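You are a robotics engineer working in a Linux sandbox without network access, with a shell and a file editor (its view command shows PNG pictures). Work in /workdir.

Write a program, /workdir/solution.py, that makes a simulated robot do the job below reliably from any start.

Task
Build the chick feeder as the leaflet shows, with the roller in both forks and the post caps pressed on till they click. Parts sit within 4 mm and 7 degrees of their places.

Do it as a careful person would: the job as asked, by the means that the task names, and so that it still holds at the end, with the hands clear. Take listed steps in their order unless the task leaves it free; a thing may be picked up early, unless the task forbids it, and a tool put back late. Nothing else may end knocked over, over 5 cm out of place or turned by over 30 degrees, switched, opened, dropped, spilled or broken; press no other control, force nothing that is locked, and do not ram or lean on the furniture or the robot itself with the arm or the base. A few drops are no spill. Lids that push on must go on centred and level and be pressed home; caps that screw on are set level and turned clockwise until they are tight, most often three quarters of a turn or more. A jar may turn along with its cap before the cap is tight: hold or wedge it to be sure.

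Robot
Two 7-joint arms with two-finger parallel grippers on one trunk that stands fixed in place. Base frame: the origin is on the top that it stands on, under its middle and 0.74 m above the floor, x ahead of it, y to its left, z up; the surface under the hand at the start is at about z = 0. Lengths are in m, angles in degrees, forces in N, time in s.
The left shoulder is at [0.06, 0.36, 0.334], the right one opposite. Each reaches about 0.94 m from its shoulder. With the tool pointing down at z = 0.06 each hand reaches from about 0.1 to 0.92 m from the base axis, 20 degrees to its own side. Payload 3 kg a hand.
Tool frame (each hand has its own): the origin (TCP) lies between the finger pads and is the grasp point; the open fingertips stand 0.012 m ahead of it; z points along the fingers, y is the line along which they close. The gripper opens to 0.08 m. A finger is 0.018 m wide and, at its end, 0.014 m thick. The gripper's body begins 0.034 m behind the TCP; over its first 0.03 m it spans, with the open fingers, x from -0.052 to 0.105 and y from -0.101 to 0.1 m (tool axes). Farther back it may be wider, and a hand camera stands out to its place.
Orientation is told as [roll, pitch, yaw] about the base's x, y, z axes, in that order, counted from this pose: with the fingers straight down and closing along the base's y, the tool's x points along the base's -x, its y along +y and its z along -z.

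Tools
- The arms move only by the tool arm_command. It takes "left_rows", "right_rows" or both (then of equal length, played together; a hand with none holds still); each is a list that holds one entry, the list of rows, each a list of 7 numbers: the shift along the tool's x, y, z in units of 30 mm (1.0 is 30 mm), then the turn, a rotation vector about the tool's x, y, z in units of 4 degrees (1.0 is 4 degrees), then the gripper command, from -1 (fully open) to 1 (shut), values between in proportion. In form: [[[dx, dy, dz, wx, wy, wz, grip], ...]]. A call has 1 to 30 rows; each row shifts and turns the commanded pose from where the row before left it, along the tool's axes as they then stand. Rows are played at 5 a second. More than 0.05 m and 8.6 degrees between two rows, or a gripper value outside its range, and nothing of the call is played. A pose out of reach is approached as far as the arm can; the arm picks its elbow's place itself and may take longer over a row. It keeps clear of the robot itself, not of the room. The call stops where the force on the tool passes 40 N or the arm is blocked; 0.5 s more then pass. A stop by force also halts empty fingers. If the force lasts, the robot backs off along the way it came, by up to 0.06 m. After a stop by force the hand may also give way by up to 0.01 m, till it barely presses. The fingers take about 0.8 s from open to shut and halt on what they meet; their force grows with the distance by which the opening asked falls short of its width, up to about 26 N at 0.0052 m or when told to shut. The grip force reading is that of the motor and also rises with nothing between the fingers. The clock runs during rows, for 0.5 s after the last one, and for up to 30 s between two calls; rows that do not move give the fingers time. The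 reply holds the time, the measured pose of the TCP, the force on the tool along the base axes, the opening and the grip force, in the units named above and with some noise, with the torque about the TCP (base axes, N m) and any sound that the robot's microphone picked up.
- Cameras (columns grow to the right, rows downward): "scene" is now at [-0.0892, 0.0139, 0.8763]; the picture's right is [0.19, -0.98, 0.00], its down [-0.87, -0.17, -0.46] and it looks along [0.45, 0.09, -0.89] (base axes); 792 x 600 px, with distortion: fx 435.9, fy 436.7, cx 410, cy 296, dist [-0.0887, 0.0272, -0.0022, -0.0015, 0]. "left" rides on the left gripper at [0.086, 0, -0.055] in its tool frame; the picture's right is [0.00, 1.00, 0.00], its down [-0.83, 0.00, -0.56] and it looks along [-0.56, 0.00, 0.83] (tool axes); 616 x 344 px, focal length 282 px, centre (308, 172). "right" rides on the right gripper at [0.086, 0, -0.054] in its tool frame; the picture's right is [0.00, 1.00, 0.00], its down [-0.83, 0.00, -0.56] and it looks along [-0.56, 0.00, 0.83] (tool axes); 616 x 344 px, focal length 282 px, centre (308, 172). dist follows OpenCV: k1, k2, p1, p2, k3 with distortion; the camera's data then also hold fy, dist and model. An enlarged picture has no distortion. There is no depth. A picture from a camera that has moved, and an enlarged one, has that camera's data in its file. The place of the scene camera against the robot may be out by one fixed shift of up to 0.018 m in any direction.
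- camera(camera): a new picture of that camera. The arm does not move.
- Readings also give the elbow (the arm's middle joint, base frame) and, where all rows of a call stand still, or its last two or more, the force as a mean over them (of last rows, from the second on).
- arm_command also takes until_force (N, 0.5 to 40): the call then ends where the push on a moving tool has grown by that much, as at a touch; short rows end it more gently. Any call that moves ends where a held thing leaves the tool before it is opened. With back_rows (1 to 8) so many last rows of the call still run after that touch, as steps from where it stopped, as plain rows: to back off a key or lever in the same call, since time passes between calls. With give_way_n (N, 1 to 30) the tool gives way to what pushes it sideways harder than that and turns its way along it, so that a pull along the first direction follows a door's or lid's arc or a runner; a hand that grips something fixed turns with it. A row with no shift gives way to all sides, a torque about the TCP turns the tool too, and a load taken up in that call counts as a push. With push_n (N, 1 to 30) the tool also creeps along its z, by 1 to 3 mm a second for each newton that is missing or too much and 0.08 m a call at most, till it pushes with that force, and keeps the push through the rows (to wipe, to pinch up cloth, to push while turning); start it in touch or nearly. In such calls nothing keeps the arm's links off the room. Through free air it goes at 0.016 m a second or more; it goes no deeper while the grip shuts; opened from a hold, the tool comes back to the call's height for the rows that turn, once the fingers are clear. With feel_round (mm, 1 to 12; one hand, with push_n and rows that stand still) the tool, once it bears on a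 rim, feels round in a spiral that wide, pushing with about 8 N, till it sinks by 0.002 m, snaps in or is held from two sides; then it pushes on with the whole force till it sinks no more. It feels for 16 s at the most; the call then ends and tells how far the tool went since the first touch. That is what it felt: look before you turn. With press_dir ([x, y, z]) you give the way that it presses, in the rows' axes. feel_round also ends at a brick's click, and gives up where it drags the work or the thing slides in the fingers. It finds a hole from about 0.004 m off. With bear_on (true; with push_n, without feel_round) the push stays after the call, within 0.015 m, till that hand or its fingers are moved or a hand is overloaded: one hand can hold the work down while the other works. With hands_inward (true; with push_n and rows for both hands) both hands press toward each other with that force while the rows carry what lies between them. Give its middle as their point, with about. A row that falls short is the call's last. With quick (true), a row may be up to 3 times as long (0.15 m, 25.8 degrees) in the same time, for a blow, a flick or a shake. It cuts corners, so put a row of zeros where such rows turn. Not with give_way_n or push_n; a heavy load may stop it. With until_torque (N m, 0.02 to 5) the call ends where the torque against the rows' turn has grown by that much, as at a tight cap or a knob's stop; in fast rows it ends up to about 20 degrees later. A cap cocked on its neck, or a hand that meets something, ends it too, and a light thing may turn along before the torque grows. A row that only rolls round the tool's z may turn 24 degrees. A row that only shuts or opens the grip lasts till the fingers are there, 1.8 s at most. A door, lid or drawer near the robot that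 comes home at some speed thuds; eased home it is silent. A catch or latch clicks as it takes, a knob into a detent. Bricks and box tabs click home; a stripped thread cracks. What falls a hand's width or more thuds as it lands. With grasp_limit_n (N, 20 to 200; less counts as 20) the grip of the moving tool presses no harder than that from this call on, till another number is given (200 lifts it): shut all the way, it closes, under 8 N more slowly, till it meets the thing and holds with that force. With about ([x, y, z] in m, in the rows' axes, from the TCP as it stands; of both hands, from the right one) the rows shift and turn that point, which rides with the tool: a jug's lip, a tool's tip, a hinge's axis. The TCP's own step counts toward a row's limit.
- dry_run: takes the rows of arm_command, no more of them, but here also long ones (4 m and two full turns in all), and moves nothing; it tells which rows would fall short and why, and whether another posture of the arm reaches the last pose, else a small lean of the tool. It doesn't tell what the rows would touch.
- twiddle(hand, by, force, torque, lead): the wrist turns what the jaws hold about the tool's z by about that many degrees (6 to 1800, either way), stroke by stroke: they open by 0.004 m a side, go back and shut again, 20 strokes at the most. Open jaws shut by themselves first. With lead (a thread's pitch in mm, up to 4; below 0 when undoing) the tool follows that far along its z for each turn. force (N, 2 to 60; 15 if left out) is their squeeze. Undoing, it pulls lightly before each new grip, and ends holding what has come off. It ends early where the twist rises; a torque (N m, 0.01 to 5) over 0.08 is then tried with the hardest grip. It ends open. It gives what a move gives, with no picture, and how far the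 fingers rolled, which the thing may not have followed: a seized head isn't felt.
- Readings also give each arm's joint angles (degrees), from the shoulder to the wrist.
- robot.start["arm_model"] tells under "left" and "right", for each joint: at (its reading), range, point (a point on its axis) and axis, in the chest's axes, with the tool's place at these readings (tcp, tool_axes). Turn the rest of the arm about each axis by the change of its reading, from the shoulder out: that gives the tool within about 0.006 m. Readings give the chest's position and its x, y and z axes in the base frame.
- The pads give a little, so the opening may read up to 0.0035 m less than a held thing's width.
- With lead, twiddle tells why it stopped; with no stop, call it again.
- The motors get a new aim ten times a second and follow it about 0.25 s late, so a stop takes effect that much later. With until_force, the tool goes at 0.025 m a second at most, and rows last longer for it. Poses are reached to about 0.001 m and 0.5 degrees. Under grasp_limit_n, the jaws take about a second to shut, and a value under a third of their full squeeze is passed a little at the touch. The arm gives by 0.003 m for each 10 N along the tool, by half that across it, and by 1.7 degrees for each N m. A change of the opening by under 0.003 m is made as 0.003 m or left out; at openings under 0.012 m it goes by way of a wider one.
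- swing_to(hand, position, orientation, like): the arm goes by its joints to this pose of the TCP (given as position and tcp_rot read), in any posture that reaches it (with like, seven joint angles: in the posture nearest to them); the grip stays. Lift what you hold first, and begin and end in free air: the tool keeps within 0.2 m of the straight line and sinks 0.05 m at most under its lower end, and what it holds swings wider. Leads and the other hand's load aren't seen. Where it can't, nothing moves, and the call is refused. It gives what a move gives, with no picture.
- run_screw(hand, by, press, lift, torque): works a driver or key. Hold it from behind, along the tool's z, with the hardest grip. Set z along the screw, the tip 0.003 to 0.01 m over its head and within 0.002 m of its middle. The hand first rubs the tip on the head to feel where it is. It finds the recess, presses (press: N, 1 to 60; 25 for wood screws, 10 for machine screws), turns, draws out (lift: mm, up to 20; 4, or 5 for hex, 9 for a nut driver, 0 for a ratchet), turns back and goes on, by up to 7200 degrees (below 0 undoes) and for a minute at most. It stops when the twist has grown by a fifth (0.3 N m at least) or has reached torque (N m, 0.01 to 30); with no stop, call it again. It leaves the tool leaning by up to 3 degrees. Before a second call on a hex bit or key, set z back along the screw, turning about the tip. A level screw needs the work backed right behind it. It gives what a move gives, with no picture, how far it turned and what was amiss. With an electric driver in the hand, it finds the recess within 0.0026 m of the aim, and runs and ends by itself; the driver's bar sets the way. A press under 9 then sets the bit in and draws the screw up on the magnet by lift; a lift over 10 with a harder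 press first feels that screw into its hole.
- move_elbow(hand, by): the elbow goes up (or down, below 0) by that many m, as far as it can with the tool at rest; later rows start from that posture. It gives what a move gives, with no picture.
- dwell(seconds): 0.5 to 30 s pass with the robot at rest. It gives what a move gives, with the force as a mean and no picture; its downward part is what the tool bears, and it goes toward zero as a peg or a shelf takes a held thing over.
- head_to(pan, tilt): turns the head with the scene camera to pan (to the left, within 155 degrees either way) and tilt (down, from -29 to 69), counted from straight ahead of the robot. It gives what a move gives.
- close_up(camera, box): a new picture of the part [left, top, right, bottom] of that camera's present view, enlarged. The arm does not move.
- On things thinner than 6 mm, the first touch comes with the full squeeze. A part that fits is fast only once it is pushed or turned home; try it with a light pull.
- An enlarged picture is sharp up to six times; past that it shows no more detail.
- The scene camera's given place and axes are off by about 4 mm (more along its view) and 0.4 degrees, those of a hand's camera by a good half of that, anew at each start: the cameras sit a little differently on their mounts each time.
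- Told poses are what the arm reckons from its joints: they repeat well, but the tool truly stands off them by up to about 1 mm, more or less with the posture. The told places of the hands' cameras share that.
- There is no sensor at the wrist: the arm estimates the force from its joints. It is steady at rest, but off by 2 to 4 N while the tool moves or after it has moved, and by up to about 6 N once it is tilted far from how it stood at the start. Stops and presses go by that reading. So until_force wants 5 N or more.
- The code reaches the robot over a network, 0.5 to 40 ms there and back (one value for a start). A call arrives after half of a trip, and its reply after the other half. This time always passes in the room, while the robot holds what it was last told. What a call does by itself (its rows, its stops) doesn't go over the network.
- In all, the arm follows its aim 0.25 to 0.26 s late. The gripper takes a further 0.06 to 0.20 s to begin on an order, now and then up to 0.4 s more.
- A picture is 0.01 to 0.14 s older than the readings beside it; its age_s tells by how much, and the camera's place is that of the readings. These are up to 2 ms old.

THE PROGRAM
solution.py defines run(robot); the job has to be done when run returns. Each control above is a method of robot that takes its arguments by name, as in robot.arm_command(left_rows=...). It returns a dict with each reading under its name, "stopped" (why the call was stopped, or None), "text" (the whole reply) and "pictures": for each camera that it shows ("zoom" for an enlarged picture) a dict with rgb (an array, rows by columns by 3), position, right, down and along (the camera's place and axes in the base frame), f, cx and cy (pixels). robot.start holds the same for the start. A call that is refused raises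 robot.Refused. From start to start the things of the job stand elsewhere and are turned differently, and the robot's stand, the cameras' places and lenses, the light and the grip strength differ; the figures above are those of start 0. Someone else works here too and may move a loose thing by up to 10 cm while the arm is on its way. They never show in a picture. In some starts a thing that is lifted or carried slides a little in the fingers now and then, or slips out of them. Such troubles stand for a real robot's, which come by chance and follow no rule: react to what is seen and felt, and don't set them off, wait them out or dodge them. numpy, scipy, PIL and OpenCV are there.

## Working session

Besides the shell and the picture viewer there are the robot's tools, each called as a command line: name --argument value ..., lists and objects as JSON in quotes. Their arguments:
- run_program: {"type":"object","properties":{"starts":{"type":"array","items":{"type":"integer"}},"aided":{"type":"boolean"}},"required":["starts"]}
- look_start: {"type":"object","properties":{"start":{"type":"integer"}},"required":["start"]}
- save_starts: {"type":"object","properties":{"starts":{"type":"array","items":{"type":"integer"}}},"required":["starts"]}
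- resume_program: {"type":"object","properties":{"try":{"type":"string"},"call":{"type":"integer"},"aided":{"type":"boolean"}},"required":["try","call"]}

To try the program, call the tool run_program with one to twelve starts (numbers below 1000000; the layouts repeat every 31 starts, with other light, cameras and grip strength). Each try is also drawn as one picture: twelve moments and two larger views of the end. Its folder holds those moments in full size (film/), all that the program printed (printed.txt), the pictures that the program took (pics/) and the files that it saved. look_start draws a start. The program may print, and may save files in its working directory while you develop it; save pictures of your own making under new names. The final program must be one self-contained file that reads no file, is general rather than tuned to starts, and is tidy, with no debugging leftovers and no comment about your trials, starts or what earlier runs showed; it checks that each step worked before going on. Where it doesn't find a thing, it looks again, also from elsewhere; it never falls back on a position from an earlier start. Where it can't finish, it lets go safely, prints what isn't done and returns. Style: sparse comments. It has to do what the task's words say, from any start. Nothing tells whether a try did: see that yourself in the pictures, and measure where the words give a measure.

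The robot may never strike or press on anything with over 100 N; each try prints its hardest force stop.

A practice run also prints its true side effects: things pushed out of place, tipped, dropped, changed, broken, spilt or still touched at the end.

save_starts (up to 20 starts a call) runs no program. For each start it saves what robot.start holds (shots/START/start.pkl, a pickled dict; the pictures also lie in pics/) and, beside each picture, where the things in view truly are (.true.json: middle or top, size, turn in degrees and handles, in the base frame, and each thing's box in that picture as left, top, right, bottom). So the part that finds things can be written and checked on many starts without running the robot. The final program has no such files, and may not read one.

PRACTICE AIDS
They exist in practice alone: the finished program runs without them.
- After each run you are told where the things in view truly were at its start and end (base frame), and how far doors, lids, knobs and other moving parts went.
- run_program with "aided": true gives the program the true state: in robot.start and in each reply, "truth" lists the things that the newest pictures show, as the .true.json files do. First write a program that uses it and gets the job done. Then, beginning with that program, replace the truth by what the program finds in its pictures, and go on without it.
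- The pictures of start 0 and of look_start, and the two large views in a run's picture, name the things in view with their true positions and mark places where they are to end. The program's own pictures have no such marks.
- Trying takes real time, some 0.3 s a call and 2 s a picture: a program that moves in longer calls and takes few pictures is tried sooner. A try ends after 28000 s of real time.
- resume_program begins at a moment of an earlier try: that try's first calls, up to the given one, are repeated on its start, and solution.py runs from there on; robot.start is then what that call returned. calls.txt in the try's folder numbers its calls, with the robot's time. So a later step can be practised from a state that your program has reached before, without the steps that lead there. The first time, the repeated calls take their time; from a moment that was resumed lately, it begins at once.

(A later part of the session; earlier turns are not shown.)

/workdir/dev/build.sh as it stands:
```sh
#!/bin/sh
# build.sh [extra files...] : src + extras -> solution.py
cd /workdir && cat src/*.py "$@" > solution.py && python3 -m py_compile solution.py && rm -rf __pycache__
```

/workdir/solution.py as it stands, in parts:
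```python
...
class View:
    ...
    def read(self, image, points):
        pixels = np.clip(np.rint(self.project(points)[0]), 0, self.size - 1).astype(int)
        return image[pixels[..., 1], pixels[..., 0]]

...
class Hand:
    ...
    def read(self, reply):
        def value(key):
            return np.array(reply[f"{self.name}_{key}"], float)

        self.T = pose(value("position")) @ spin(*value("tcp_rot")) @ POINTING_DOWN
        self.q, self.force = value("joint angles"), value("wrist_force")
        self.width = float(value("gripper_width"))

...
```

```bash
cd /workdir && cat src/g_plan.py
```

```text
# ---------------------------------------------------------------- the room and the ways through it

JIG = Shape("jig", [box(186, 76, (-38, -25))])
STAND = Shape("stand", [box((0, 195), 210, (0, 4))])
RACKS = {HOOP: Shape("rack", [box(18, 55, (0, 20))]), DIVIDER: Shape("rack", [box(21, 34, (0, 17))]),
         POST: Shape("rack", [box(28, 28, (0, 26))])}


def grounded(shape, T):
    return raised(T, -lowest([(shape, T)]))


def laid(shape, T, top):
    """The thing at T, turned the shortest way until that axis of it points up, and put on the table."""
    return grounded(shape, shape.turned(T, Rotation.align_vectors([T[2, :3]], [top])[0].as_matrix()))


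def off_table(T, width):
    """The tool's pose, raised as far as the hand needs to be clear of the table."""
    return raised(T, max(0.0, 2 * MM - lowest(hand_at(T, width))))


class Part:
    """A part at T. Rest is the height at which it stands level, or None where it lies anyhow, as its views show."""

    def __init__(self, shape, T, rest):
        self.shape, self.T, self.rest = shape, T, rest
        self.built = self.held = self.handy = False
        self.failed, self.views = [], []
        self.settle()

    def settle(self):
        """Takes out of the measured pose what the way that the part rests rules out."""
        shape, T = self.shape, self.T
        self.level = self.rest is not None or shape is ROLLER
        if self.level:
            lean = -np.arcsin(T[2, 0]) / DEG * (shape is HOOP or self.rest is None)
            self.T = shift(*T[:2, 3], T[2, 3] if self.rest is None else self.rest) @ spin(y=lean, z=heading_of(T))
        elif shape not in RACKS or not self.upright:
            flat = laid(shape, T, self.top)
            if np.abs(carry(flat - T, shape.corners)).max() < 3 * MM:
                self.T, self.level = flat, True

    def doubt(self, mm):
        return (resting_doubt if self.level else tumbled_doubt)(self.shape, self.T, mm)

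    def distrust(self, hand, grasp):
        """What a grasp costs for being like those that have failed."""
        alike = [np.linalg.norm(old.T[:3, 3] - grasp.T[:3, 3]) < 12 * MM and abs(old.T[:3, 1] @ grasp.T[:3, 1]) > 0.9
                 for _, old in self.failed]
        return sum(alike) + 1.5 * self.failed.count((hand, grasp)) + 0.7 * sum(old is hand for old, _ in self.failed)

    @property
    def upright(self):
        return self.T[2, 2] > 0.8

    @property
    def top(self):
        return max([*np.eye(3), *-np.eye(3)], key=lambda axis: self.T[2, :3] @ axis)

    @property
    def middle(self):
        return carry(self.T, self.shape.middle)


class Room:
    """What stands where."""

    def __init__(self, trunk, low, high):
        self.low, self.high = low, high
        (_, right), (far, left) = low / MM, high / MM
        beyond = [box((far + 10, far + 400), 2000, 1500), box(2000, (right - 400, right - 60), 1500),
                  box(2000, (left + 150, left + 900), (0, 290))]
        self.bounds = trunk + [(HEAD, np.eye(4)), (Shape("walls", beyond), np.eye(4))]
        self.fixed, self.parts, self.base = [], [], None
        self.to_come = []  # parts imagined in their places, when planning ahead

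    def on_table(self, points):
        return ((points[:, :2] > self.low) & (points[:, :2] < self.high)).all(1)

    def things(self, *without):
        gone = [shape for shape, _ in self.to_come]
        parts = [(p.shape, p.T) for p in self.parts if not p.held and p not in without and p.shape not in gone]
        return self.fixed + [(BASE, self.base), (JIG, self.base)] + parts + self.to_come

    def beside_base(self):
        return [thing for thing in self.things() if thing[0] not in (BASE, JIG)]

    def solids(self, *without):
        return Solids(self.bounds + self.things(*without))

    def loose(self, shape):
        return [p for p in self.parts if p.shape is shape and not p.built and not p.held]


class Grasp:
    """A way to take a part: T is the tool's pose in the part's frame before the jaws shut, shut the pose after.

    A grasp that is askew or aside lets the jaws turn or push the part into line.
    """

    def __init__(self, point, heading, width, cost, tilt=0, along=0, aside=0, askew=0, frame=np.eye(4)):
        self.width, self.pushes = width * MM, bool(aside or askew)
        self.cost = cost + (tilt / 14) ** 2 + abs(aside) / 5 + (askew / 18) ** 2
        self.fine = self.cost < 7  # good enough to put the part in with
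        rise = 12 * np.cos(tilt * DEG) + 9 * abs(np.sin(tilt * DEG)) - 12
        centre = frame @ shift(*np.array(point) * MM + UP * rise * MM) @ spin(z=heading)
        lean = spin(y=tilt) @ POINTING_DOWN
        self.shut = centre @ shift(x=along * MM) @ lean
        self.T = centre @ spin(z=askew) @ shift(along * MM, aside * MM) @ lean
        across_jaws = width * (np.cos(askew * DEG) + abs(np.sin(askew * DEG)))
        self.opening = min((across_jaws + 18 + 2 * abs(aside)) * MM, OPEN)


def grasps(point, heading, width, cost=0.0, tilts=(15, 30, 45), alongs=(), asides=(), askews=(), lean=15):
    def both(values):
        return [0] + [s * v for v in values for s in (-1, 1)]

    return [Grasp(point, heading + side, width, cost + abs(along) / lean, tilt, along, aside, askew)
            for side, tilt, along, aside, askew in itertools.product((0, 180), *map(both, (tilts, alongs, asides, askews)))]


def pinches(shape, spots, axes):
    return [(spot, np.eye(3)[axis], float(2 * shape.half[axis] / MM)) for spot in spots for axis in axes]


GRASPS = {
    TROUGH: grasps((0, 0, 26), 0, 56, alongs=(35, 70, 100)),
    DIVIDER: grasps((0, 0, 52), 90, 5),
    HOOP: grasps((0, 0, 93.7), 90, 5, tilts=(15, 30)),
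    POST: grasps((0, 0, 133), 0, 26, tilts=(15, 30)) + grasps((0, 0, 133), 90, 26, 0.5, tilts=(15, 30)),
    ROLLER: grasps((0, 0, 3), 0, 26, alongs=(30, 60, 90, 120), asides=(20,)) + [
        grasp for end in (-147, 147) for grasp in grasps((end, 0, 2), 0, 6, 12.0)],
    CAP: [grasp for heading in (0, 90) for grasp in grasps(
        (0, 0, 15), heading, 34, tilts=(15, 30, 45, 60), alongs=(13,), asides=(12,), askews=(20, 38), lean=2)],
}
PINCHES = {  # for parts that have fallen: a point, the line of the jaws or else of the wire, the width in mm
    TROUGH: pinches(TROUGH, grid(across(80, 5), 0, 20), (1,)) + pinches(TROUGH, grid(across(80, 5), (-21, 21), 20), (2,)),
    DIVIDER: pinches(DIVIDER, grid(0, 0, (10, 20, 38, 48)), (0, 1)) + pinches(DIVIDER, grid(0, (-15, 0, 15), 29), (0, 2)),
    HOOP: [(spot, unit(b - a), 5) for a, b, _ in HOOP.rods for spot in along(a, b, 24 * MM)],
    POST: pinches(POST, grid(0, 0, (10, 30, 50, 72, 95)), (0, 1)),
    ROLLER: [],
    CAP: pinches(CAP, grid(0, 0, (7, 13)), (0, 1)),
}
HOVER = 0.085
MEETING = (0.35, -0.12, 0.26), (0.55, 0.12, 0.36)  # the space in which a part changes hands
Plan = namedtuple("Plan", "cost part hand grasp seat then", defaults=[None])


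class Planner:
    """Chooses postures and ways that keep an arm, its hand and its load clear of everything."""

    def __init__(self, rig, room):
        self.rig, self.room = rig, room

    def hand_gap(self, T, width, solids):
        """How far the hand is from coming too near to anything; below zero it is."""
        fingers, body = hand_at(T, width)[:2], hand_at(T, width)[2:]
        if lowest(fingers + body) < 1.5 * MM or Solids(fingers).gap(solids) < 0.8 * MM:
            return -1.0
        return Solids(body).gap(solids) - 5 * MM

    def arm_gaps(self, hand, q, solids, other, tool=None):
        """At each posture, the arm's clearance from the room and from the other arm; with tool, also of these balls on it."""
        arm = hand.arm
        tools, balls = arm.place(q)
        own, own_radii = beads(hand_at(np.eye(4), OPEN / 2)) if tool is None else tool
        own = own @ tools[:, :3, :3].transpose(0, 2, 1) + tools[:, None, :3, 3]
        moving = np.concatenate([balls[:, arm.trunk:], own], 1)
        radii = np.r_[arm.radius[arm.trunk:], own_radii]
        count = len(radii) if tool else len(arm.radius) - arm.trunk
        room = solids.distance(moving[:, :count].reshape(-1, 3)).reshape(len(q), -1)
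        gap = (np.minimum(room, moving[:, :count, 2]) - radii[:count]).min(1)
        fore = arm.wrist - arm.trunk
        between = np.linalg.norm(moving[:, fore:, None] - balls[:, None, :arm.trunk], axis=3)
        gap = np.minimum(gap, (between - radii[fore:, None] - arm.radius[:arm.trunk]).min((1, 2)) - 0.03)
        between = cdist(moving.reshape(-1, 3), other[0]) - other[1]
        return np.array([gap, (between.min(1).reshape(len(q), -1) - radii).min(1) - 0.03])

    def parked_body(self, hand):
        idle = copy.copy(hand)
        (idle.T, idle.q), idle.part = hand.park, None
        return idle.body()

    def surroundings(self, other):
        """The solids and the balls to keep clear of. The other hand may be approached if it holds out a part."""
        if not other.part:
            return self.room.solids(), other.body()
        offered = hand_at(other.T, other.width) + [(other.part.shape, other.part.T)]
        balls = other.arm.place(other.q[None])[1][0], other.arm.radius
        return Solids(self.room.bounds + self.room.things() + offered), balls

    def reach(self, hand, poses, width, solids, other, give=0.0):
        """The cost and the first posture of going through the poses, or None. Give narrows the margins."""
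        gaps, arm, most = [], hand.arm, 9 + give / MM
        for T in poses[::-1]:
            gaps.append(self.hand_gap(T, width, solids))
            if gaps[-1] < -give:
                return None
        options = arm.postures(poses[-1])
        if not len(options):
            return None
        options = options[np.argsort(arm.strain(options))]
        options = options[np.sort(np.unique(np.rint(options[:, :6] / 10), axis=0, return_index=True)[1])[:40]]
        room = self.arm_gaps(hand, options, solids, other)
        costs = arm.strain(options) + 20 * np.maximum(0, 0.05 - room.min(0)) + 300 * np.maximum(0, 0.022 - room[1])
        costs[room.min(0) < 5 * MM - give] = np.inf
        for _ in range(3):
            q, cost = options[costs.argmin()], costs.min()
            costs[np.abs(options - q).max(1) < 25] = np.inf
            for T in poses[-2::-1]:
                q = arm.follow(q, T) if cost < most else None
                if q is None or self.arm_gaps(hand, q[None], solids, other).min() < 5 * MM - give:
                    break
                cost = max(cost, arm.strain(q[None])[0])
            else:
                if cost < most:
                    return cost + 80 * max(0, 0.015 - min(gaps)), q
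        return None

    def approach(self, hand, T, width, solids, other, height=HOVER, give=0.0, lengthwise=False):
        """The cost, the direction and the first posture of the best way in to T, or None."""
        leaning, rolled = T[2, 2] > -0.99 and height == HOVER, abs(T[2, 1]) > 0.15
        for way in [-T[:3, 2]] if lengthwise or rolled else [UP] + [-T[:3, 2], unit(-T[:3, 2] * (2, 2, 1))] * bool(leaning):
            found = self.reach(hand, [raised(T, h, way) for h in np.linspace(height, 0, 4)], width, solids, other, give)
            if found:
                return found[0], way, found[1]
        return None

    def plan(self, part, seats, height, fine=True):
        """The best hand, grasp, way in, posture and seat for taking the part to one of the seats, or None."""
        around, there = self.room.solids(), self.room.solids(part)
        others = {hand: self.parked_body(self.rig.other(hand)) for hand in self.rig.hands}
        best, known = None, {}
        cradled = Solids([(part.shape, part.T)]).gap(Solids(self.room.fixed)) < 5 * MM
        options = [(grasp.cost + part.distrust(hand, grasp), grasp, hand)
                   for grasp, hand in itertools.product(GRASPS[part.shape], self.rig.hands)
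                   if part.upright and (grasp.fine or not fine) and not (cradled and grasp.pushes)]
        for least, grasp, hand in sorted(options, key=lambda option: option[0]):
            if best and least + 0.4 > best.cost:
                break
            pick = self.approach(hand, part.T @ grasp.T, grasp.opening, around, others[hand])
            for seat in seats if pick else ():
                T = seat @ grasp.shut
                key = (hand, grasp.width, *np.round(T, 3).ravel())
                if key not in known:
                    known[key] = self.approach(hand, T, grasp.width + 12 * MM, there, others[hand], height)
                if known[key]:
                    travel = np.abs(np.r_[known[key][2] - pick[2], pick[2] - hand.q]).sum() / 1500
                    cost = least + pick[0] + known[key][0] + travel
                    if not best or cost < best.cost:
                        best = Plan(cost, part, hand, grasp, seat)
        return best

    def deepest(self, part, solids):
        """Grasps of a part that lies anyhow, each as deep as there is room for."""
        for spot, line, width in PINCHES[part.shape]:
            line = part.T[:3, :3] @ line
            y = unit(np.cross(UP, line)) if part.shape is HOOP else line
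            x = unit(np.cross(y, UP))
            frame = inverse(part.T) @ pose(carry(part.T, spot), np.column_stack([x, y, np.cross(x, y)]))
            askews = (0, -25, 25) if abs(y[2]) < 0.1 and width > 20 else (0,) * int(abs(y[2]) < 0.6)
            for heading, tilt, askew in itertools.product((0, 180), range(-60, 61, 15), askews):
                options = (Grasp((0, 0, up), heading, width, up / 4, tilt, askew=askew, frame=frame)
                           for up in (0, 3, 6, 8, 10, 11.2, 12))
                yield from itertools.islice((g for g in options if self.hand_gap(part.T @ g.T, g.opening, solids) > 0), 1)

    def pickups(self, part):
        """Plans for picking up a fallen part anyhow, the best first."""
        around, found = self.room.solids(), []
        for hand, grasp in itertools.product(self.rig.hands, self.deepest(part, around)):
            way = self.approach(hand, part.T @ grasp.T, grasp.opening, around, self.parked_body(self.rig.other(hand)))
            found += [Plan(way[0] + grasp.cost + part.distrust(hand, grasp), part, hand, grasp, None)] if way else []
        return sorted(found, key=lambda plan: plan.cost)

    def meeting(self, giver, grasp):
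        """The cost, the pose and the posture in which the giver best holds out its part to be taken by that grasp."""
        taker, noise, found = self.rig.other(giver), np.random.default_rng(0), []
        solids, parked, side = self.room.solids(giver.part), self.parked_body(taker), np.sign(giver.arm.point[0, 1])
        turns = Rotation.from_quat(noise.normal(size=(2000, 4))).as_matrix()
        handy = turns[..., 2] @ (0.3, -side, -0.7) + turns @ (giver.hold @ grasp.T)[:3, 2] @ (0.3, side, -0.7)
        posed = copy.copy(giver)
        posed.part = copy.copy(giver.part)
        for rotation in turns[np.argsort(-handy)[:50]]:
            posed.T = pose(noise.uniform(*MEETING), rotation)
            offer = self.reach(giver, [posed.T @ shift(z=-back) for back in (0, 0.03, 0.06)], giver.width, solids, parked)
            if offer and len(found) < 6:
                posed.q, posed.part.T = offer[1], posed.T @ giver.hold
                take = self.approach(taker, posed.part.T @ grasp.T, grasp.opening, *self.surroundings(posed), lengthwise=True)
                if take:
                    found.append((offer[0] + take[0], posed.T, posed.q))
        return min(found, key=lambda option: option[0], default=None)

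    def relay(self, part, seats, height):
        """A plan in which one hand picks up a fallen part and the other takes it over to put it in, or None."""
        if part.rest is not None:
            return None
        there, givings, takings, found = self.room.solids(part), self.pickups(part), {}, []
        for hand, grasp, seat in itertools.product(self.rig.hands, GRASPS[part.shape], seats):
            if givings and grasp.cost < 5 and not grasp.pushes:
                way = self.approach(hand, seat @ grasp.shut, grasp.width + 12 * MM, there,
                                    self.parked_body(self.rig.other(hand)), height)
                takings.setdefault((hand, grasp), []).extend([Plan(way[0] + grasp.cost, part, hand, grasp, seat)] if way else [])
        pairs = [(giving, min(plans, key=lambda plan: plan.cost)) for giving in givings for (hand, _), plans in takings.items()
                 if plans and hand is not giving.hand]
        tried = 0
        for giving, taking in sorted(pairs, key=lambda pair: pair[0].cost + pair[1].cost):
            if tried == 12 or len(found) == 4:
                break
            gap = min(Solids(hand_at(a.shut @ shift(z=-back), a.width + 18 * MM)).gap(Solids(hand_at(b.shut, b.width)))
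                      for a, b in itertools.permutations((giving.grasp, taking.grasp)) for back in (0, 0.015, 0.04))
            if gap > 9 * MM:
                tried += 1
                giver = copy.copy(giving.hand)
                giver.part, giver.hold, giver.width = part, inverse(giving.grasp.shut), giving.grasp.width
                meeting = self.meeting(giver, taking.grasp)
                if meeting:
                    cost = giving.cost + taking.cost + meeting[0] + 100 * max(0, 0.02 - gap)
                    found.append(giving._replace(cost=cost, then=taking))
        return min((plan for plan in found if plan.cost < 7), key=lambda plan: plan.cost, default=None)

    def plan_ahead(self, part, seats, height, to_come):
        self.room.to_come = to_come
        plan = self.plan(part, seats, height)
        self.room.to_come = []
        return plan

    def open_spots(self, part, rest):
        """The part's pose rest, shifted and turned to places on the open table, the nearest first."""
        solids, options, given = self.room.solids(part), [], []
        spots = grid(np.arange(150, 720, 40), np.arange(-640, 641, 40), 0)
        spots = spots[self.room.on_table(spots + (0.1, 0.1, 0)) & self.room.on_table(spots - (0.1, 0.1, 0))]
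        for turned in range(0, 360, 30):
            T = spin(z=turned) @ shift(*-carry(rest, part.shape.middle)[:2]) @ rest
            points = carry(raised(T, 0.02), LOOKS[part.shape].core[::3])
            room = solids.distance((spots[:, None] + points).reshape(-1, 3)).reshape(len(spots), -1).min(1)
            costs = np.linalg.norm(spots - part.middle, axis=1) + 8 * np.maximum(0, 0.09 - room)
            options += [(costs[i], shift(*spots[i]) @ T) for i in np.flatnonzero(room > 0.04)]
        for _, T in sorted(options, key=lambda option: option[0]):
            if all(apart(T, other)[0] > 0.07 for other in given):
                given.append(T)
                yield T

    def free_spots(self, part, seats, height, to_come=()):
        """Poses on the open table from which the part can well be taken to its seats."""
        was, found = part.T, []
        if part.shape in RACKS:
            return found
        for part.T in list(itertools.islice(self.open_spots(part, laid(part.shape, was, UP)), 25)):
            plan = len(found) < 3 and self.plan_ahead(part, seats, height, list(to_come))
            found += [part.T] * bool(plan and plan.cost < 2.5)
        part.T = was
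        return [T @ twin for T in found for twin in part.shape.twins if twin[2, 2] > 0]

    def rescue(self, part):
        """A plan that takes a fallen part to the open table and lays it there, the right way up if it can stand so."""
        shape, there, pickups = part.shape, self.room.solids(part), self.pickups(part)
        flat = [side * axis for axis, half in zip(np.eye(3), shape.half) for side in (1, -1) if half < 2 * shape.half.min()]
        for top in sorted(flat, key=lambda axis: -2 * axis[2] - part.T[2, :3] @ axis):
            rest = laid(shape, part.T, top)
            drops = [(-lowest(hand_at(rest @ plan.grasp.shut, plan.grasp.opening)) / MM, plan) for plan in pickups]
            fitting = sorted((pair for pair in drops if pair[0] < 10), key=lambda pair: max(pair[0], 0) / 3 + pair[1].cost)
            spots = list(itertools.islice(self.open_spots(part, rest), 6))
            for spot, (_, plan), turned in itertools.product(spots, fitting[:6], range(0, 360, 45)):
                spot = shape.turned(spot, turn(top * turned * DEG))
                width, other = plan.grasp.width + 12 * MM, self.parked_body(self.rig.other(plan.hand))
                way = self.approach(plan.hand, off_table(spot @ plan.grasp.shut, width), width, there, other, 0.04)
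                if way and way[0] < 2 and Solids([(shape, spot)]).gap(there) > 0.04:
                    return plan._replace(seat=spot)
        return None

    def vantages(self, hands, points, distance, headings, slant):
        """Hands, poses and postures from which a camera sees the points, from about that far and that way."""
        miss = np.random.default_rng(0).normal(size=(1200, 6)) * np.linspace(0, 1.5, 1200)[:, None]
        heading = np.resize(headings, len(miss)) + 20 * miss[:, 0]
        sights = Rotation.from_euler("yz", np.column_stack([12 * miss[:, 1] - slant, heading]), degrees=True).apply(-UP)
        eyes = points.mean(0) - sights * distance * np.exp(0.2 * miss[:, 2:3])
        turns = np.column_stack([15 * miss[:, 3], 20 * miss[:, 4] + 0.7 * (34 - slant), heading + 40 * miss[:, 5]])
        options = []
        for eye, angles, cost in zip(eyes, turns, (miss ** 2) @ (1, 1, 1, 0.4, 0.2, 0.2)):
            T = shift(*eye) @ spin(*angles) @ POINTING_DOWN @ shift(*-CAMERA[:3, 3])
            seen = carry(inverse(T @ CAMERA), points)
            flat = seen[:, :2] / np.maximum(seen[:, 2:], MM)
            if (np.abs(flat) < (0.95, 0.55)).all():
                options.append((cost + 6 * (flat.mean(0) ** 2).sum(), eye, T))
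        options.sort(key=lambda option: option[0])
        rooms = {hand: Solids(self.room.bounds + self.room.things() + self.rig.other(hand).blocks()) for hand in hands}
        others, found = {hand: self.rig.other(hand).body() for hand in hands}, []
        for (cost, eye, T), hand in itertools.product(options, hands):
            while found and found[0][0] < cost + 1.5:
                yield found.pop(0)[1:]
            hidden = rooms[hand].hide(eye, points) | Solids(hand_at(T, hand.width, boom=False)).hide(eye, points)
            if hidden.mean() < 0.45 and self.hand_gap(T, hand.width, rooms[hand]) > 0.015:
                reached = self.reach(hand, [T], hand.width, rooms[hand], others[hand])
                if reached:
                    cost += 4 * hidden.mean() + reached[0] + np.abs(reached[1] - hand.q).sum() / 500
                    found = sorted(found + [(cost, hand, T, reached[1])], key=lambda option: option[0])
        yield from (option[1:] for option in found)

    def routes(self, hand, goal, refused=()):
        """Lists of postures that lead to the goal posture by swings that touch nothing, plain ones first."""
        arm, solids, other = hand.arm, self.room.solids(), self.rig.other(hand).body()
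        tool, ends = beads(hand_at(np.eye(4), hand.width) + hand.load()), np.array([hand.q, goal])
        gaps, poses = self.arm_gaps(hand, ends, solids, other, tool).min(0), arm.place(ends)[0]
        lean = max(30 if hand.part else 80, 10 + np.arccos(np.clip(-poses[:, 2, 2], -1, 1)).max() / DEG)

        def clear(a, b):
            if any(np.abs(np.array([a, b]) - leg).max() < 20 for leg in refused):
                return False
            path = np.linspace(a, b, int(np.abs(b - a).max() / 2.5) + 4)
            for some in (path[::-5], path):
                tools = arm.place(some)[0]
                away = np.linalg.norm(tools[:, None, :3, 3] - poses[:, :3, 3], axis=2)
                need = np.minimum(0.03, (gaps - 3 * MM + 0.08 * away).min(1))
                if (tools[:, 2, 2] > -np.cos(lean * DEG)).any() or (self.arm_gaps(hand, some, solids, other, tool) < need).any():
                    return False
            return True

        def exits(q):
            found = [q]
            for way in (UP, unit((1, 0, 1)), unit((1, np.sign(arm.point[0, 1]), 1))):
                rung, T = q, arm.place(q[None])[0][0]
                for _ in range(6 if way is UP else 3):
                    T = raised(T, 0.06, way)
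                    rung = arm.follow(rung, T) if T[2, 3] < 0.56 else None
                    if rung is None or not clear(q, rung):
                        break
                    found.append(rung)
            return found

        def shortened(path):
            reached = next(i for i in range(len(path) - 1, 0, -1) if i == 1 or clear(path[0], path[i]))
            return [path[reached]] + (shortened(path[reached:]) if reached < len(path) - 1 else [])

        if clear(hand.q, goal):
            yield [goal]
        outs, ins = exits(hand.q), exits(goal)
        for i, j in sorted(itertools.product(range(len(outs)), range(len(ins))), key=lambda p: (sum(p), max(p)))[1:60]:
            if clear(outs[i], ins[j]):
                yield [outs[i]] * (i > 0) + [ins[j]] * (j > 0) + [goal]
        trees = [[[end[0]]] + [[end[0], q] for q in end[1:]] for end in (outs, ins)]  # each branch from its root on
        noise, weights = np.random.default_rng(0), np.array([1, 1, 0.8, 0.8, 0.4, 0.4, 0.2])
        for turn_of in range(1200):
            grown, met = trees[turn_of % 2], trees[1 - turn_of % 2]
            aim = noise.normal(grown[noise.integers(len(grown))][-1] + noise.random() * (ends[1 - turn_of % 2] - ends[turn_of % 2]) / 2,
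                               noise.uniform(4, 20) / weights ** 0.5)
            branch = min(grown, key=lambda b: np.linalg.norm((b[-1] - aim) * weights))
            if arm.slack(aim).min() > 4 and clear(branch[-1], aim):
                grown.append(branch + [aim])
                nearest = min(met, key=lambda b: np.linalg.norm((b[-1] - aim) * weights))
                if clear(aim, nearest[-1]):
                    yield shortened((grown[-1] + nearest[::-1])[::1 - 2 * (turn_of % 2)])
```

```bash
cd /workdir && dev/build.sh dev/dbg.py && python -c "import ast;ast.parse(open('solution.py').read())" && cp -r src src_046
```

```text
(no output)
```

run_program --starts '[135,136,137,138,139,140,141,142,143,144,145,146]' --aided true

```text
start 135: the program ran to its end; ended at 590 s after 487 calls; force stops 0; side effects: none; picture: runs/046_start135/film.png
truly, at the start (base frame, m): feed trough middle [0.175, 0.051, 0.02], turned -118.0 degrees; wire hoop middle [0.415, -0.249, 0.052], turned -90.0 degrees; wire hoop middle [0.415, -0.293, 0.052], turned -90.0 degrees; wire hoop middle [0.415, -0.337, 0.052], turned -90.0 degrees; wire hoop middle [0.415, -0.381, 0.052], turned -90.0 degrees; wire hoop middle [0.415, -0.425, 0.052], turned -90.0 degrees; trough divider middle [0.28, -0.25, 0.033], turned -90.0 degrees; forked post middle [0.375, 0.38, 0.076], turned -90.0 degrees; trough divider middle [0.28, -0.3, 0.033], turned -90.0 degrees; forked post middle [0.375, 0.305, 0.076], turned -90.0 degrees; guard roller middle [0.34, 0.235, 0.017], turned 0.0 degrees; post cap middle [0.161, -0.245, 0.009], turned -11.0 degrees; post cap middle [0.525, -0.137, 0.009], turned -32.0 degrees; leaflet middle [0.686, 0.025, 0.133], turned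 -87.0 degrees; feeder base middle [0.385, -0.01, 0.019], turned -90.0 degrees
truly, at the end (base frame, m): feed trough middle [0.386, -0.01, 0.051], turned -90.0 degrees; wire hoop middle [0.386, -0.108, 0.064], turned -90.0 degrees; wire hoop middle [0.385, -0.058, 0.064], turned -90.0 degrees; wire hoop middle [0.385, -0.01, 0.064], turned -90.0 degrees; wire hoop middle [0.385, 0.086, 0.064], turned -90.0 degrees; wire hoop middle [0.385, 0.036, 0.064], turned -90.0 degrees; trough divider middle [0.386, -0.034, 0.063], turned -90.0 degrees; forked post middle [0.385, 0.133, 0.087], turned -89.0 degrees; trough divider middle [0.386, 0.014, 0.063], turned -90.0 degrees; forked post middle [0.386, -0.153, 0.087], turned -90.0 degrees; guard roller middle [0.385, -0.008, 0.136], turned -90.0 degrees; post cap middle [0.385, 0.133, 0.16], turned -89.0 degrees; post cap middle [0.386, -0.153, 0.16], turned 0.0 degrees
The feeder is built.

start 136: the program ran to its end; ended at 647 s after 496 calls; force stops 0; side effects: none; picture: runs/046_start136/film.png
truly, at the start (base frame, m): feed trough middle [0.116, 0.03, 0.02], turned 80.0 degrees; wire hoop middle [0.415, -0.15, 0.052], turned -90.0 degrees; wire hoop middle [0.415, -0.194, 0.052], turned -90.0 degrees; wire hoop middle [0.415, -0.238, 0.052], turned -90.0 degrees; wire hoop middle [0.415, -0.282, 0.052], turned -90.0 degrees; wire hoop middle [0.415, -0.326, 0.052], turned -90.0 degrees; trough divider middle [0.28, -0.15, 0.033], turned -90.0 degrees; forked post middle [0.375, 0.48, 0.076], turned -90.0 degrees; trough divider middle [0.28, -0.2, 0.033], turned -90.0 degrees; forked post middle [0.375, 0.405, 0.076], turned -90.0 degrees; guard roller middle [0.34, 0.335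, 0.017], turned 0.0 degrees; post cap middle [0.317, -0.278, 0.009], turned 115.0 degrees; post cap middle [0.22, -0.019, 0.009], turned 33.0 degrees; leaflet middle [0.621, -0.003, 0.133], turned -85.0 degrees; feeder base middle [0.385, 0.09, 0.019], turned -90.0 degrees
truly, at the end (base frame, m): feed trough middle [0.384, 0.089, 0.051], turned 90.0 degrees; wire hoop middle [0.386, -0.007, 0.064], turned -90.0 degrees; wire hoop middle [0.385, 0.042, 0.064], turned -90.0 degrees; wire hoop middle [0.384, 0.09, 0.064], turned -89.0 degrees; wire hoop middle [0.385, 0.137, 0.064], turned -90.0 degrees; wire hoop middle [0.384, 0.187, 0.064], turned -90.0 degrees; trough divider middle [0.384, 0.065, 0.063], turned -90.0 degrees; forked post middle [0.386, -0.054, 0.087], turned 90.0 degrees; trough divider middle [0.384, 0.113, 0.063], turned -90.0 degrees; forked post middle [0.385, 0.233, 0.087], turned -90.0 degrees; guard roller middle [0.385, 0.09, 0.136], turned -90.0 degrees; post cap middle [0.386, -0.054, 0.16], turned 90.0 degrees; post cap middle [0.385, 0.233, 0.16], turned 1.0 degrees
The feeder is built.

start 137: the program ran to its end; ended at 686 s after 506 calls; force stops 0; side effects: none; picture: runs/046_start137/film.png
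truly, at the start (base frame, m): feed trough middle [0.24, -0.21, 0.02], turned -90.0 degrees; wire hoop middle [0.415, -0.449, 0.052], turned -90.0 degrees; wire hoop middle [0.415, -0.493, 0.052], turned -90.0 degrees; wire hoop middle [0.415, -0.537, 0.052], turned -90.0 degrees; wire hoop middle [0.415, -0.581, 0.052], turned -90.0 degrees; wire hoop middle [0.415, -0.625, 0.052], turned -90.0 degrees; trough divider middle [0.28, -0.45, 0.033], turned -90.0 degrees; forked post middle [0.375, 0.18, 0.076], turned -90.0 degrees; trough divider middle [0.28, -0.5, 0.033], turned -90.0 degrees; forked post middle [0.375, 0.105, 0.076], turned -90.0 degrees; guard roller middle [0.127, -0.142, 0.013], turned 87.0 degrees; leaflet middle [0.608, -0.16, 0.133], turned -77.0 degrees; feeder base middle [0.385, -0.21, 0.019], turned -90.0 degrees
truly, at the end (base frame, m): feed trough middle [0.385, -0.21, 0.051], turned -90.0 degrees; wire hoop middle [0.386, -0.115, 0.064], turned 90.0 degrees; wire hoop middle [0.385, -0.306, 0.064], turned -90.0 degrees; wire hoop middle [0.386, -0.258, 0.064], turned -91.0 degrees; wire hoop middle [0.386, -0.21, 0.064], turned -89.0 degrees; wire hoop middle [0.386, -0.162, 0.064], turned -90.0 degrees; trough divider middle [0.385, -0.185, 0.063], turned -90.0 degrees; forked post middle [0.385, -0.066, 0.087], turned -90.0 degrees; trough divider middle [0.386, -0.234, 0.063], turned -90.0 degrees; forked post middle [0.385, -0.353, 0.087], turned -90.0 degrees; guard roller middle [0.385, -0.212, 0.136], turned 90.0 degrees; post cap middle [0.385, -0.353, 0.16], turned -89.0 degrees; post cap middle [0.385, -0.066, 0.16], turned 0.0 degrees
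The feeder is built.

start 138: the program ran to its end; ended at 597 s after 461 calls; force stops 0; side effects: none; picture: runs/046_start138/film.png
truly, at the start (base frame, m): feed trough middle [0.131, -0.134, 0.02], turned 74.0 degrees; wire hoop middle [0.415, -0.049, 0.052], turned -90.0 degrees; wire hoop middle [0.415, -0.093, 0.052], turned -90.0 degrees; wire hoop middle [0.415, -0.137, 0.052], turned -90.0 degrees; wire hoop middle [0.415, -0.181, 0.052], turned -90.0 degrees; wire hoop middle [0.415, -0.225, 0.052], turned -90.0 degrees; trough divider middle [0.28, -0.05, 0.033], turned -90.0 degrees; forked post middle [0.375, 0.58, 0.076], turned -90.0 degrees; trough divider middle [0.28, -0.1, 0.033], turned -90.0 degrees; forked post middle [0.375, 0.505, 0.076], turned -90.0 degrees; guard roller middle [0.253, 0.259, 0.013], turned -99.0 degrees; post cap middle [0.187, 0.047, 0.009], turned -146.0 degrees; post cap middle [0.253, -0.258, 0.009], turned -18.0 degrees; leaflet middle [0.625, 0.213, 0.133], turned -77.0 degrees; feeder base middle [0.385, 0.19, 0.019], turned -90.0 degrees
truly, at the end (base frame, m): feed trough middle [0.386, 0.19, 0.051], turned 90.0 degrees; wire hoop middle [0.385, 0.092, 0.064], turned -90.0 degrees; wire hoop middle [0.386, 0.142, 0.064], turned -89.0 degrees; wire hoop middle [0.385, 0.192, 0.064], turned -90.0 degrees; wire hoop middle [0.386, 0.238, 0.064], turned -90.0 degrees; wire hoop middle [0.385, 0.286, 0.064], turned -90.0 degrees; trough divider middle [0.385, 0.166, 0.063], turned -90.0 degrees; forked post middle [0.385, 0.048, 0.087], turned 90.0 degrees; trough divider middle [0.386, 0.214, 0.063], turned -90.0 degrees; forked post middle [0.385, 0.333, 0.087], turned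 -90.0 degrees; guard roller middle [0.386, 0.192, 0.136], turned -90.0 degrees; post cap middle [0.385, 0.048, 0.16], turned -180.0 degrees; post cap middle [0.385, 0.333, 0.16], turned 0.0 degrees
The feeder is built.

start 139: the program ran to its end; ended at 611 s after 492 calls; force stops 0; side effects: none; picture: runs/046_start139/film.png
truly, at the start (base frame, m): feed trough middle [0.146, -0.172, 0.02], turned 29.0 degrees; wire hoop middle [0.415, -0.35, 0.052], turned -90.0 degrees; wire hoop middle [0.415, -0.394, 0.052], turned -90.0 degrees; wire hoop middle [0.415, -0.438, 0.052], turned -90.0 degrees; wire hoop middle [0.415, -0.482, 0.052], turned -90.0 degrees; wire hoop middle [0.415, -0.526, 0.052], turned -90.0 degrees; trough divider middle [0.28, -0.35, 0.033], turned -90.0 degrees; forked post middle [0.375, 0.28, 0.076], turned -90.0 degrees; trough divider middle [0.28, -0.4, 0.033], turned -90.0 degrees; forked post middle [0.375, 0.205, 0.076], turned -90.0 degrees; guard roller middle [0.172, 0.158, 0.013], turned -102.0 degrees; post cap middle [0.479, -0.591, 0.009], turned -51.0 degrees; post cap middle [0.604, -0.416, 0.009], turned 118.0 degrees; leaflet middle [0.67, -0.135, 0.133], turned -86.0 degrees; feeder base middle [0.385, -0.11, 0.019], turned -90.0 degrees
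truly, at the end (base frame, m): feed trough middle [0.386, -0.111, 0.051], turned -90.0 degrees; wire hoop middle [0.385, -0.208, 0.064], turned -90.0 degrees; wire hoop middle [0.385, -0.016, 0.064], turned -90.0 degrees; wire hoop middle [0.385, -0.158, 0.064], turned -90.0 degrees; wire hoop middle [0.385, -0.111, 0.064], turned -90.0 degrees; wire hoop middle [0.385, -0.062, 0.064], turned -90.0 degrees; trough divider middle [0.386, -0.135, 0.063], turned -90.0 degrees; forked post middle [0.386, 0.033, 0.087], turned -90.0 degrees; trough divider middle [0.386, -0.087, 0.063], turned -90.0 degrees; forked post middle [0.385, -0.254, 0.087], turned -90.0 degrees; guard roller middle [0.386, -0.109, 0.136], turned -90.0 degrees; post cap middle [0.385, -0.254, 0.16], turned 0.0 degrees; post cap middle [0.386, 0.033, 0.16], turned 180.0 degrees
The feeder is built.

start 140: the program ran to its end; ended at 461 s after 254 calls; force stops 0; side effects: feed divider1 is still touched; picture: runs/046_start140/film.png
truly, at the start (base frame, m): feed trough middle [0.168, -0.089, 0.02], turned 76.0 degrees; wire hoop middle [0.365, -0.299, 0.052], turned -90.0 degrees; wire hoop middle [0.365, -0.343, 0.052], turned -90.0 degrees; wire hoop middle [0.365, -0.387, 0.052], turned -90.0 degrees; wire hoop middle [0.365, -0.431, 0.052], turned -90.0 degrees; wire hoop middle [0.365, -0.475, 0.052], turned -90.0 degrees; trough divider middle [0.23, -0.3, 0.033], turned -90.0 degrees; forked post middle [0.325, 0.33, 0.076], turned -90.0 degrees; trough divider middle [0.23, -0.35, 0.033], turned -90.0 degrees; forked post middle [0.325, 0.255, 0.076], turned -90.0 degrees; guard roller middle [0.086, 0.143, 0.013], turned -27.0 degrees; post cap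 middle [0.184, -0.254, 0.009], turned 155.0 degrees; leaflet middle [0.604, -0.128, 0.133], turned -99.0 degrees; feeder base middle [0.335, -0.06, 0.019], turned -90.0 degrees
truly, at the end (base frame, m): feed trough middle [0.336, -0.061, 0.051], turned 90.0 degrees; wire hoop middle [0.365, -0.299, 0.052], turned -90.0 degrees; wire hoop middle [0.365, -0.343, 0.052], turned -90.0 degrees; wire hoop middle [0.365, -0.387, 0.052], turned -90.0 degrees; wire hoop middle [0.365, -0.431, 0.052], turned -90.0 degrees; wire hoop middle [0.365, -0.475, 0.052], turned -90.0 degrees; trough divider middle [0.336, -0.085, 0.063], turned -90.0 degrees; forked post middle [0.325, 0.33, 0.076], turned -90.0 degrees; trough divider middle [0.193, -0.352, 0.041], turned -89.0 degrees; forked post middle [0.325, 0.255, 0.076], turned -90.0 degrees; guard roller middle [0.086, 0.143, 0.013], turned -27.0 degrees; post cap middle [0.149, -0.16, 0.009], turned 155.0 degrees; post cap middle [0.252, -0.495, 0.009], turned -96.0 degrees
Stopped: no divider was found that can be taken.
Not done: divider, hoop, hoop, hoop, hoop, hoop, post, post, roller, cap, cap.

start 141: the program ran to its end; ended at 856 s after 599 calls; force stops 1, the hardest at 46 N; side effects: none; picture: runs/046_start141/film.png
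truly, at the start (base frame, m): feed trough middle [0.138, 0.053, 0.02], turned -107.0 degrees; wire hoop middle [0.415, -0.249, 0.052], turned -90.0 degrees; wire hoop middle [0.415, -0.293, 0.052], turned -90.0 degrees; wire hoop middle [0.415, -0.337, 0.052], turned -90.0 degrees; wire hoop middle [0.415, -0.381, 0.052], turned -90.0 degrees; wire hoop middle [0.415, -0.425, 0.052], turned -90.0 degrees; trough divider middle [0.28, -0.25, 0.033], turned -90.0 degrees; forked post middle [0.375, 0.38, 0.076], turned -90.0 degrees; trough divider middle [0.28, -0.3, 0.033], turned -90.0 degrees; forked post middle [0.375, 0.305, 0.076], turned -90.0 degrees; guard roller middle [0.504, 0.026, 0.013], turned -98.0 degrees; post cap middle [0.304, -0.406, 0.009], turned 64.0 degrees; post cap middle [0.119, -0.195, 0.009], turned -3.0 degrees; leaflet middle [0.666, -0.072, 0.133], turned -88.0 degrees; feeder base middle [0.385, -0.01, 0.019], turned -90.0 degrees
truly, at the end (base frame, m): feed trough middle [0.386, -0.009, 0.051], turned -90.0 degrees; wire hoop middle [0.386, -0.106, 0.064], turned -90.0 degrees; wire hoop middle [0.385, 0.088, 0.064], turned -90.0 degrees; wire hoop middle [0.385, -0.059, 0.064], turned -90.0 degrees; wire hoop middle [0.386, 0.038, 0.064], turned -90.0 degrees; wire hoop middle [0.385, -0.01, 0.064], turned -90.0 degrees; trough divider middle [0.387, -0.034, 0.063], turned -90.0 degrees; forked post middle [0.385, 0.133, 0.087], turned -90.0 degrees; trough divider middle [0.387, 0.014, 0.063], turned -90.0 degrees; forked post middle [0.386, -0.153, 0.087], turned -90.0 degrees; guard roller middle [0.386, -0.011, 0.136], turned 90.0 degrees; post cap middle [0.385, 0.132, 0.16], turned 0.0 degrees; post cap middle [0.386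, -0.153, 0.16], turned 0.0 degrees
The feeder is built.

start 142: the program ran to its end; ended at 645 s after 517 calls; force stops 0; side effects: none; picture: runs/046_start142/film.png
truly, at the start (base frame, m): feed trough middle [0.134, 0.129, 0.02], turned 90.0 degrees; wire hoop middle [0.415, -0.05, 0.052], turned -90.0 degrees; wire hoop middle [0.415, -0.094, 0.052], turned -90.0 degrees; wire hoop middle [0.415, -0.138, 0.052], turned -90.0 degrees; wire hoop middle [0.415, -0.182, 0.052], turned -90.0 degrees; wire hoop middle [0.415, -0.226, 0.052], turned -90.0 degrees; trough divider middle [0.28, -0.05, 0.033], turned -90.0 degrees; forked post middle [0.375, 0.58, 0.076], turned -90.0 degrees; trough divider middle [0.28, -0.1, 0.033], turned -90.0 degrees; forked post middle [0.375, 0.505, 0.076], turned -90.0 degrees; guard roller middle [0.265, 0.17, 0.013], turned -95.0 degrees; post cap middle [0.196, -0.105, 0.009], turned -38.0 degrees; post cap middle [0.056, -0.179, 0.009], turned -87.0 degrees; feeder base middle [0.385, 0.19, 0.019], turned -90.0 degrees; leaflet middle [0.653, 0.135, 0.133], turned -94.0 degrees
truly, at the end (base frame, m): feed trough middle [0.386, 0.19, 0.051], turned -90.0 degrees; wire hoop middle [0.385, 0.285, 0.064], turned -90.0 degrees; wire hoop middle [0.386, 0.096, 0.064], turned -90.0 degrees; wire hoop middle [0.386, 0.142, 0.064], turned -90.0 degrees; wire hoop middle [0.386, 0.192, 0.064], turned -90.0 degrees; wire hoop middle [0.386, 0.238, 0.064], turned -91.0 degrees; trough divider middle [0.386, 0.166, 0.063], turned -90.0 degrees; forked post middle [0.385, 0.048, 0.087], turned 90.0 degrees; trough divider middle [0.386, 0.214, 0.063], turned -89.0 degrees; forked post middle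 [0.386, 0.333, 0.087], turned -90.0 degrees; guard roller middle [0.385, 0.191, 0.136], turned -90.0 degrees; post cap middle [0.385, 0.048, 0.16], turned 0.0 degrees; post cap middle [0.386, 0.333, 0.16], turned 180.0 degrees
The feeder is built.

start 143: the program ran to its end; ended at 609 s after 466 calls; force stops 0; side effects: none; picture: runs/046_start143/film.png
truly, at the start (base frame, m): feed trough middle [0.176, 0.002, 0.02], turned 100.0 degrees; wire hoop middle [0.415, -0.249, 0.052], turned -90.0 degrees; wire hoop middle [0.415, -0.293, 0.052], turned -90.0 degrees; wire hoop middle [0.415, -0.337, 0.052], turned -90.0 degrees; wire hoop middle [0.415, -0.381, 0.052], turned -90.0 degrees; wire hoop middle [0.415, -0.425, 0.052], turned -90.0 degrees; trough divider middle [0.28, -0.25, 0.033], turned -90.0 degrees; forked post middle [0.375, 0.38, 0.076], turned -90.0 degrees; trough divider middle [0.28, -0.3, 0.033], turned -90.0 degrees; forked post middle [0.375, 0.305, 0.076], turned -90.0 degrees; guard roller middle [0.528, 0.249, 0.013], turned 89.0 degrees; post cap middle [0.32, -0.354, 0.009], turned -5.0 degrees; post cap middle [0.316, -0.455, 0.009], turned -134.0 degrees; leaflet middle [0.643, -0.14, 0.133], turned -91.0 degrees; feeder base middle [0.385, -0.01, 0.019], turned -90.0 degrees
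truly, at the end (base frame, m): feed trough middle [0.385, -0.011, 0.051], turned 90.0 degrees; wire hoop middle [0.386, -0.108, 0.064], turned -90.0 degrees; wire hoop middle [0.386, -0.058, 0.064], turned -90.0 degrees; wire hoop middle [0.386, -0.009, 0.064], turned -90.0 degrees; wire hoop middle [0.385, 0.085, 0.064], turned -89.0 degrees; wire hoop middle [0.385, 0.037, 0.064], turned -90.0 degrees; trough divider middle [0.385, -0.036, 0.063], turned -90.0 degrees; forked post middle [0.385, 0.132, 0.087], turned -90.0 degrees; trough divider middle [0.384, 0.013, 0.063], turned -89.0 degrees; forked post middle [0.386, -0.153, 0.087], turned -90.0 degrees; guard roller middle [0.386, -0.011, 0.136], turned 90.0 degrees; post cap middle [0.386, -0.153, 0.16], turned 1.0 degrees; post cap middle [0.385, 0.132, 0.16], turned -90.0 degrees
The feeder is built.

start 144: the program ran to its end; ended at 578 s after 465 calls; force stops 0; side effects: none; picture: runs/046_start144/film.png
truly, at the start (base frame, m): feed trough middle [0.134, 0.087, 0.02], turned 104.0 degrees; wire hoop middle [0.415, -0.149, 0.052], turned -90.0 degrees; wire hoop middle [0.415, -0.193, 0.052], turned -90.0 degrees; wire hoop middle [0.415, -0.237, 0.052], turned -90.0 degrees; wire hoop middle [0.415, -0.281, 0.052], turned -90.0 degrees; wire hoop middle [0.415, -0.325, 0.052], turned -90.0 degrees; trough divider middle [0.28, -0.15, 0.033], turned -90.0 degrees; forked post middle [0.375, 0.48, 0.076], turned -90.0 degrees; trough divider middle [0.28, -0.2, 0.033], turned -90.0 degrees; forked post middle [0.375, 0.405, 0.076], turned -90.0 degrees; guard roller middle [0.34, 0.335, 0.017], turned 0.0 degrees; post cap middle [0.236, -0.021, 0.009], turned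 57.0 degrees; post cap middle [0.31, -0.278, 0.009], turned 20.0 degrees; leaflet middle [0.615, 0.076, 0.133], turned -99.0 degrees; feeder base middle [0.385, 0.09, 0.019], turned -90.0 degrees
truly, at the end (base frame, m): feed trough middle [0.385, 0.091, 0.051], turned 90.0 degrees; wire hoop middle [0.385, 0.043, 0.064], turned -90.0 degrees; wire hoop middle [0.385, -0.006, 0.064], turned -90.0 degrees; wire hoop middle [0.385, 0.09, 0.064], turned -89.0 degrees; wire hoop middle [0.385, 0.138, 0.064], turned -90.0 degrees; wire hoop middle [0.386, 0.185, 0.064], turned -90.0 degrees; trough divider middle [0.386, 0.066, 0.063], turned -90.0 degrees; forked post middle [0.385, -0.052, 0.087], turned 90.0 degrees; trough divider middle [0.385, 0.114, 0.063], turned -90.0 degrees; forked post middle [0.385, 0.233, 0.087], turned -90.0 degrees; guard roller middle [0.386, 0.091, 0.136], turned -90.0 degrees; post cap middle [0.385, 0.233, 0.16], turned 90.0 degrees; post cap middle [0.385, -0.052, 0.16], turned 0.0 degrees
The feeder is built.

start 145: the program ran to its end; ended at 590 s after 469 calls; force stops 0; side effects: none; picture: runs/046_start145/film.png
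truly, at the start (base frame, m): feed trough middle [0.171, 0.153, 0.02], turned -112.0 degrees; wire hoop middle [0.415, -0.15, 0.052], turned -90.0 degrees; wire hoop middle [0.415, -0.194, 0.052], turned -90.0 degrees; wire hoop middle [0.415, -0.238, 0.052], turned -90.0 degrees; wire hoop middle [0.415, -0.282, 0.052], turned -90.0 degrees; wire hoop middle [0.415, -0.326, 0.052], turned -90.0 degrees; trough divider middle [0.28, -0.15, 0.033], turned -90.0 degrees; forked post middle [0.375, 0.48, 0.076], turned -90.0 degrees; trough divider middle [0.28, -0.2, 0.033], turned -90.0 degrees; forked post middle [0.375, 0.405, 0.076], turned -90.0 degrees; guard roller middle [0.34, 0.335, 0.017], turned 0.0 degrees; post cap middle [0.357, -0.426, 0.009], turned -149.0 degrees; post cap middle [0.216, -0.024, 0.009], turned -155.0 degrees; leaflet middle [0.617, 0.003, 0.133], turned -78.0 degrees; feeder base middle [0.385, 0.09, 0.019], turned -90.0 degrees
truly, at the end (base frame, m): feed trough middle [0.386, 0.091, 0.051], turned -90.0 degrees; wire hoop middle [0.385, 0.091, 0.064], turned -90.0 degrees; wire hoop middle [0.385, -0.006, 0.064], turned -90.0 degrees; wire hoop middle [0.385, 0.042, 0.064], turned -90.0 degrees; wire hoop middle [0.386, 0.137, 0.064], turned -90.0 degrees; wire hoop middle [0.386, 0.186, 0.064], turned -90.0 degrees; trough divider middle [0.386, 0.067, 0.063], turned -90.0 degrees; forked post middle [0.385, -0.053, 0.087], turned 90.0 degrees; trough divider middle [0.386, 0.114, 0.063], turned -90.0 degrees; forked post middle [0.385, 0.233, 0.087], turned -90.0 degrees; guard roller middle [0.385, 0.091, 0.136], turned -90.0 degrees; post cap middle [0.385, 0.233, 0.16], turned 90.0 degrees; post cap middle [0.385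, -0.053, 0.16], turned -180.0 degrees
The feeder is built.

start 146: the program ran to its end; ended at 679 s after 536 calls; force stops 0; side effects: none; picture: runs/046_start146/film.png
truly, at the start (base frame, m): feed trough middle [0.237, 0.162, 0.02], turned 104.0 degrees; wire hoop middle [0.415, -0.049, 0.052], turned -90.0 degrees; wire hoop middle [0.415, -0.093, 0.052], turned -90.0 degrees; wire hoop middle [0.415, -0.137, 0.052], turned -90.0 degrees; wire hoop middle [0.415, -0.181, 0.052], turned -90.0 degrees; wire hoop middle [0.415, -0.225, 0.052], turned -90.0 degrees; trough divider middle [0.28, -0.05, 0.033], turned -90.0 degrees; forked post middle [0.375, 0.58, 0.076], turned -90.0 degrees; trough divider middle [0.28, -0.1, 0.033], turned -90.0 degrees; forked post middle [0.375, 0.505, 0.076], turned -90.0 degrees; guard roller middle [0.34, 0.435, 0.017], turned 0.0 degrees; post cap middle [0.064, 0.056, 0.009], turned -2.0 degrees; post cap middle [0.181, 0.0, 0.009], turned 102.0 degrees; leaflet middle [0.665, 0.287, 0.133], turned -89.0 degrees; feeder base middle [0.385, 0.19, 0.019], turned -90.0 degrees
truly, at the end (base frame, m): feed trough middle [0.386, 0.191, 0.051], turned 90.0 degrees; wire hoop middle [0.386, 0.095, 0.064], turned -90.0 degrees; wire hoop middle [0.386, 0.237, 0.064], turned -90.0 degrees; wire hoop middle [0.386, 0.141, 0.064], turned -90.0 degrees; wire hoop middle [0.385, 0.191, 0.064], turned -90.0 degrees; wire hoop middle [0.386, 0.288, 0.064], turned -90.0 degrees; trough divider middle [0.387, 0.168, 0.063], turned -90.0 degrees; forked post middle [0.385, 0.047, 0.087], turned 90.0 degrees; trough divider middle [0.386, 0.215, 0.063], turned -89.0 degrees; forked post middle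 [0.386, 0.334, 0.087], turned -90.0 degrees; guard roller middle [0.386, 0.189, 0.136], turned -90.0 degrees; post cap middle [0.386, 0.334, 0.16], turned 89.0 degrees; post cap middle [0.385, 0.047, 0.16], turned 90.0 degrees
The feeder is built.
```

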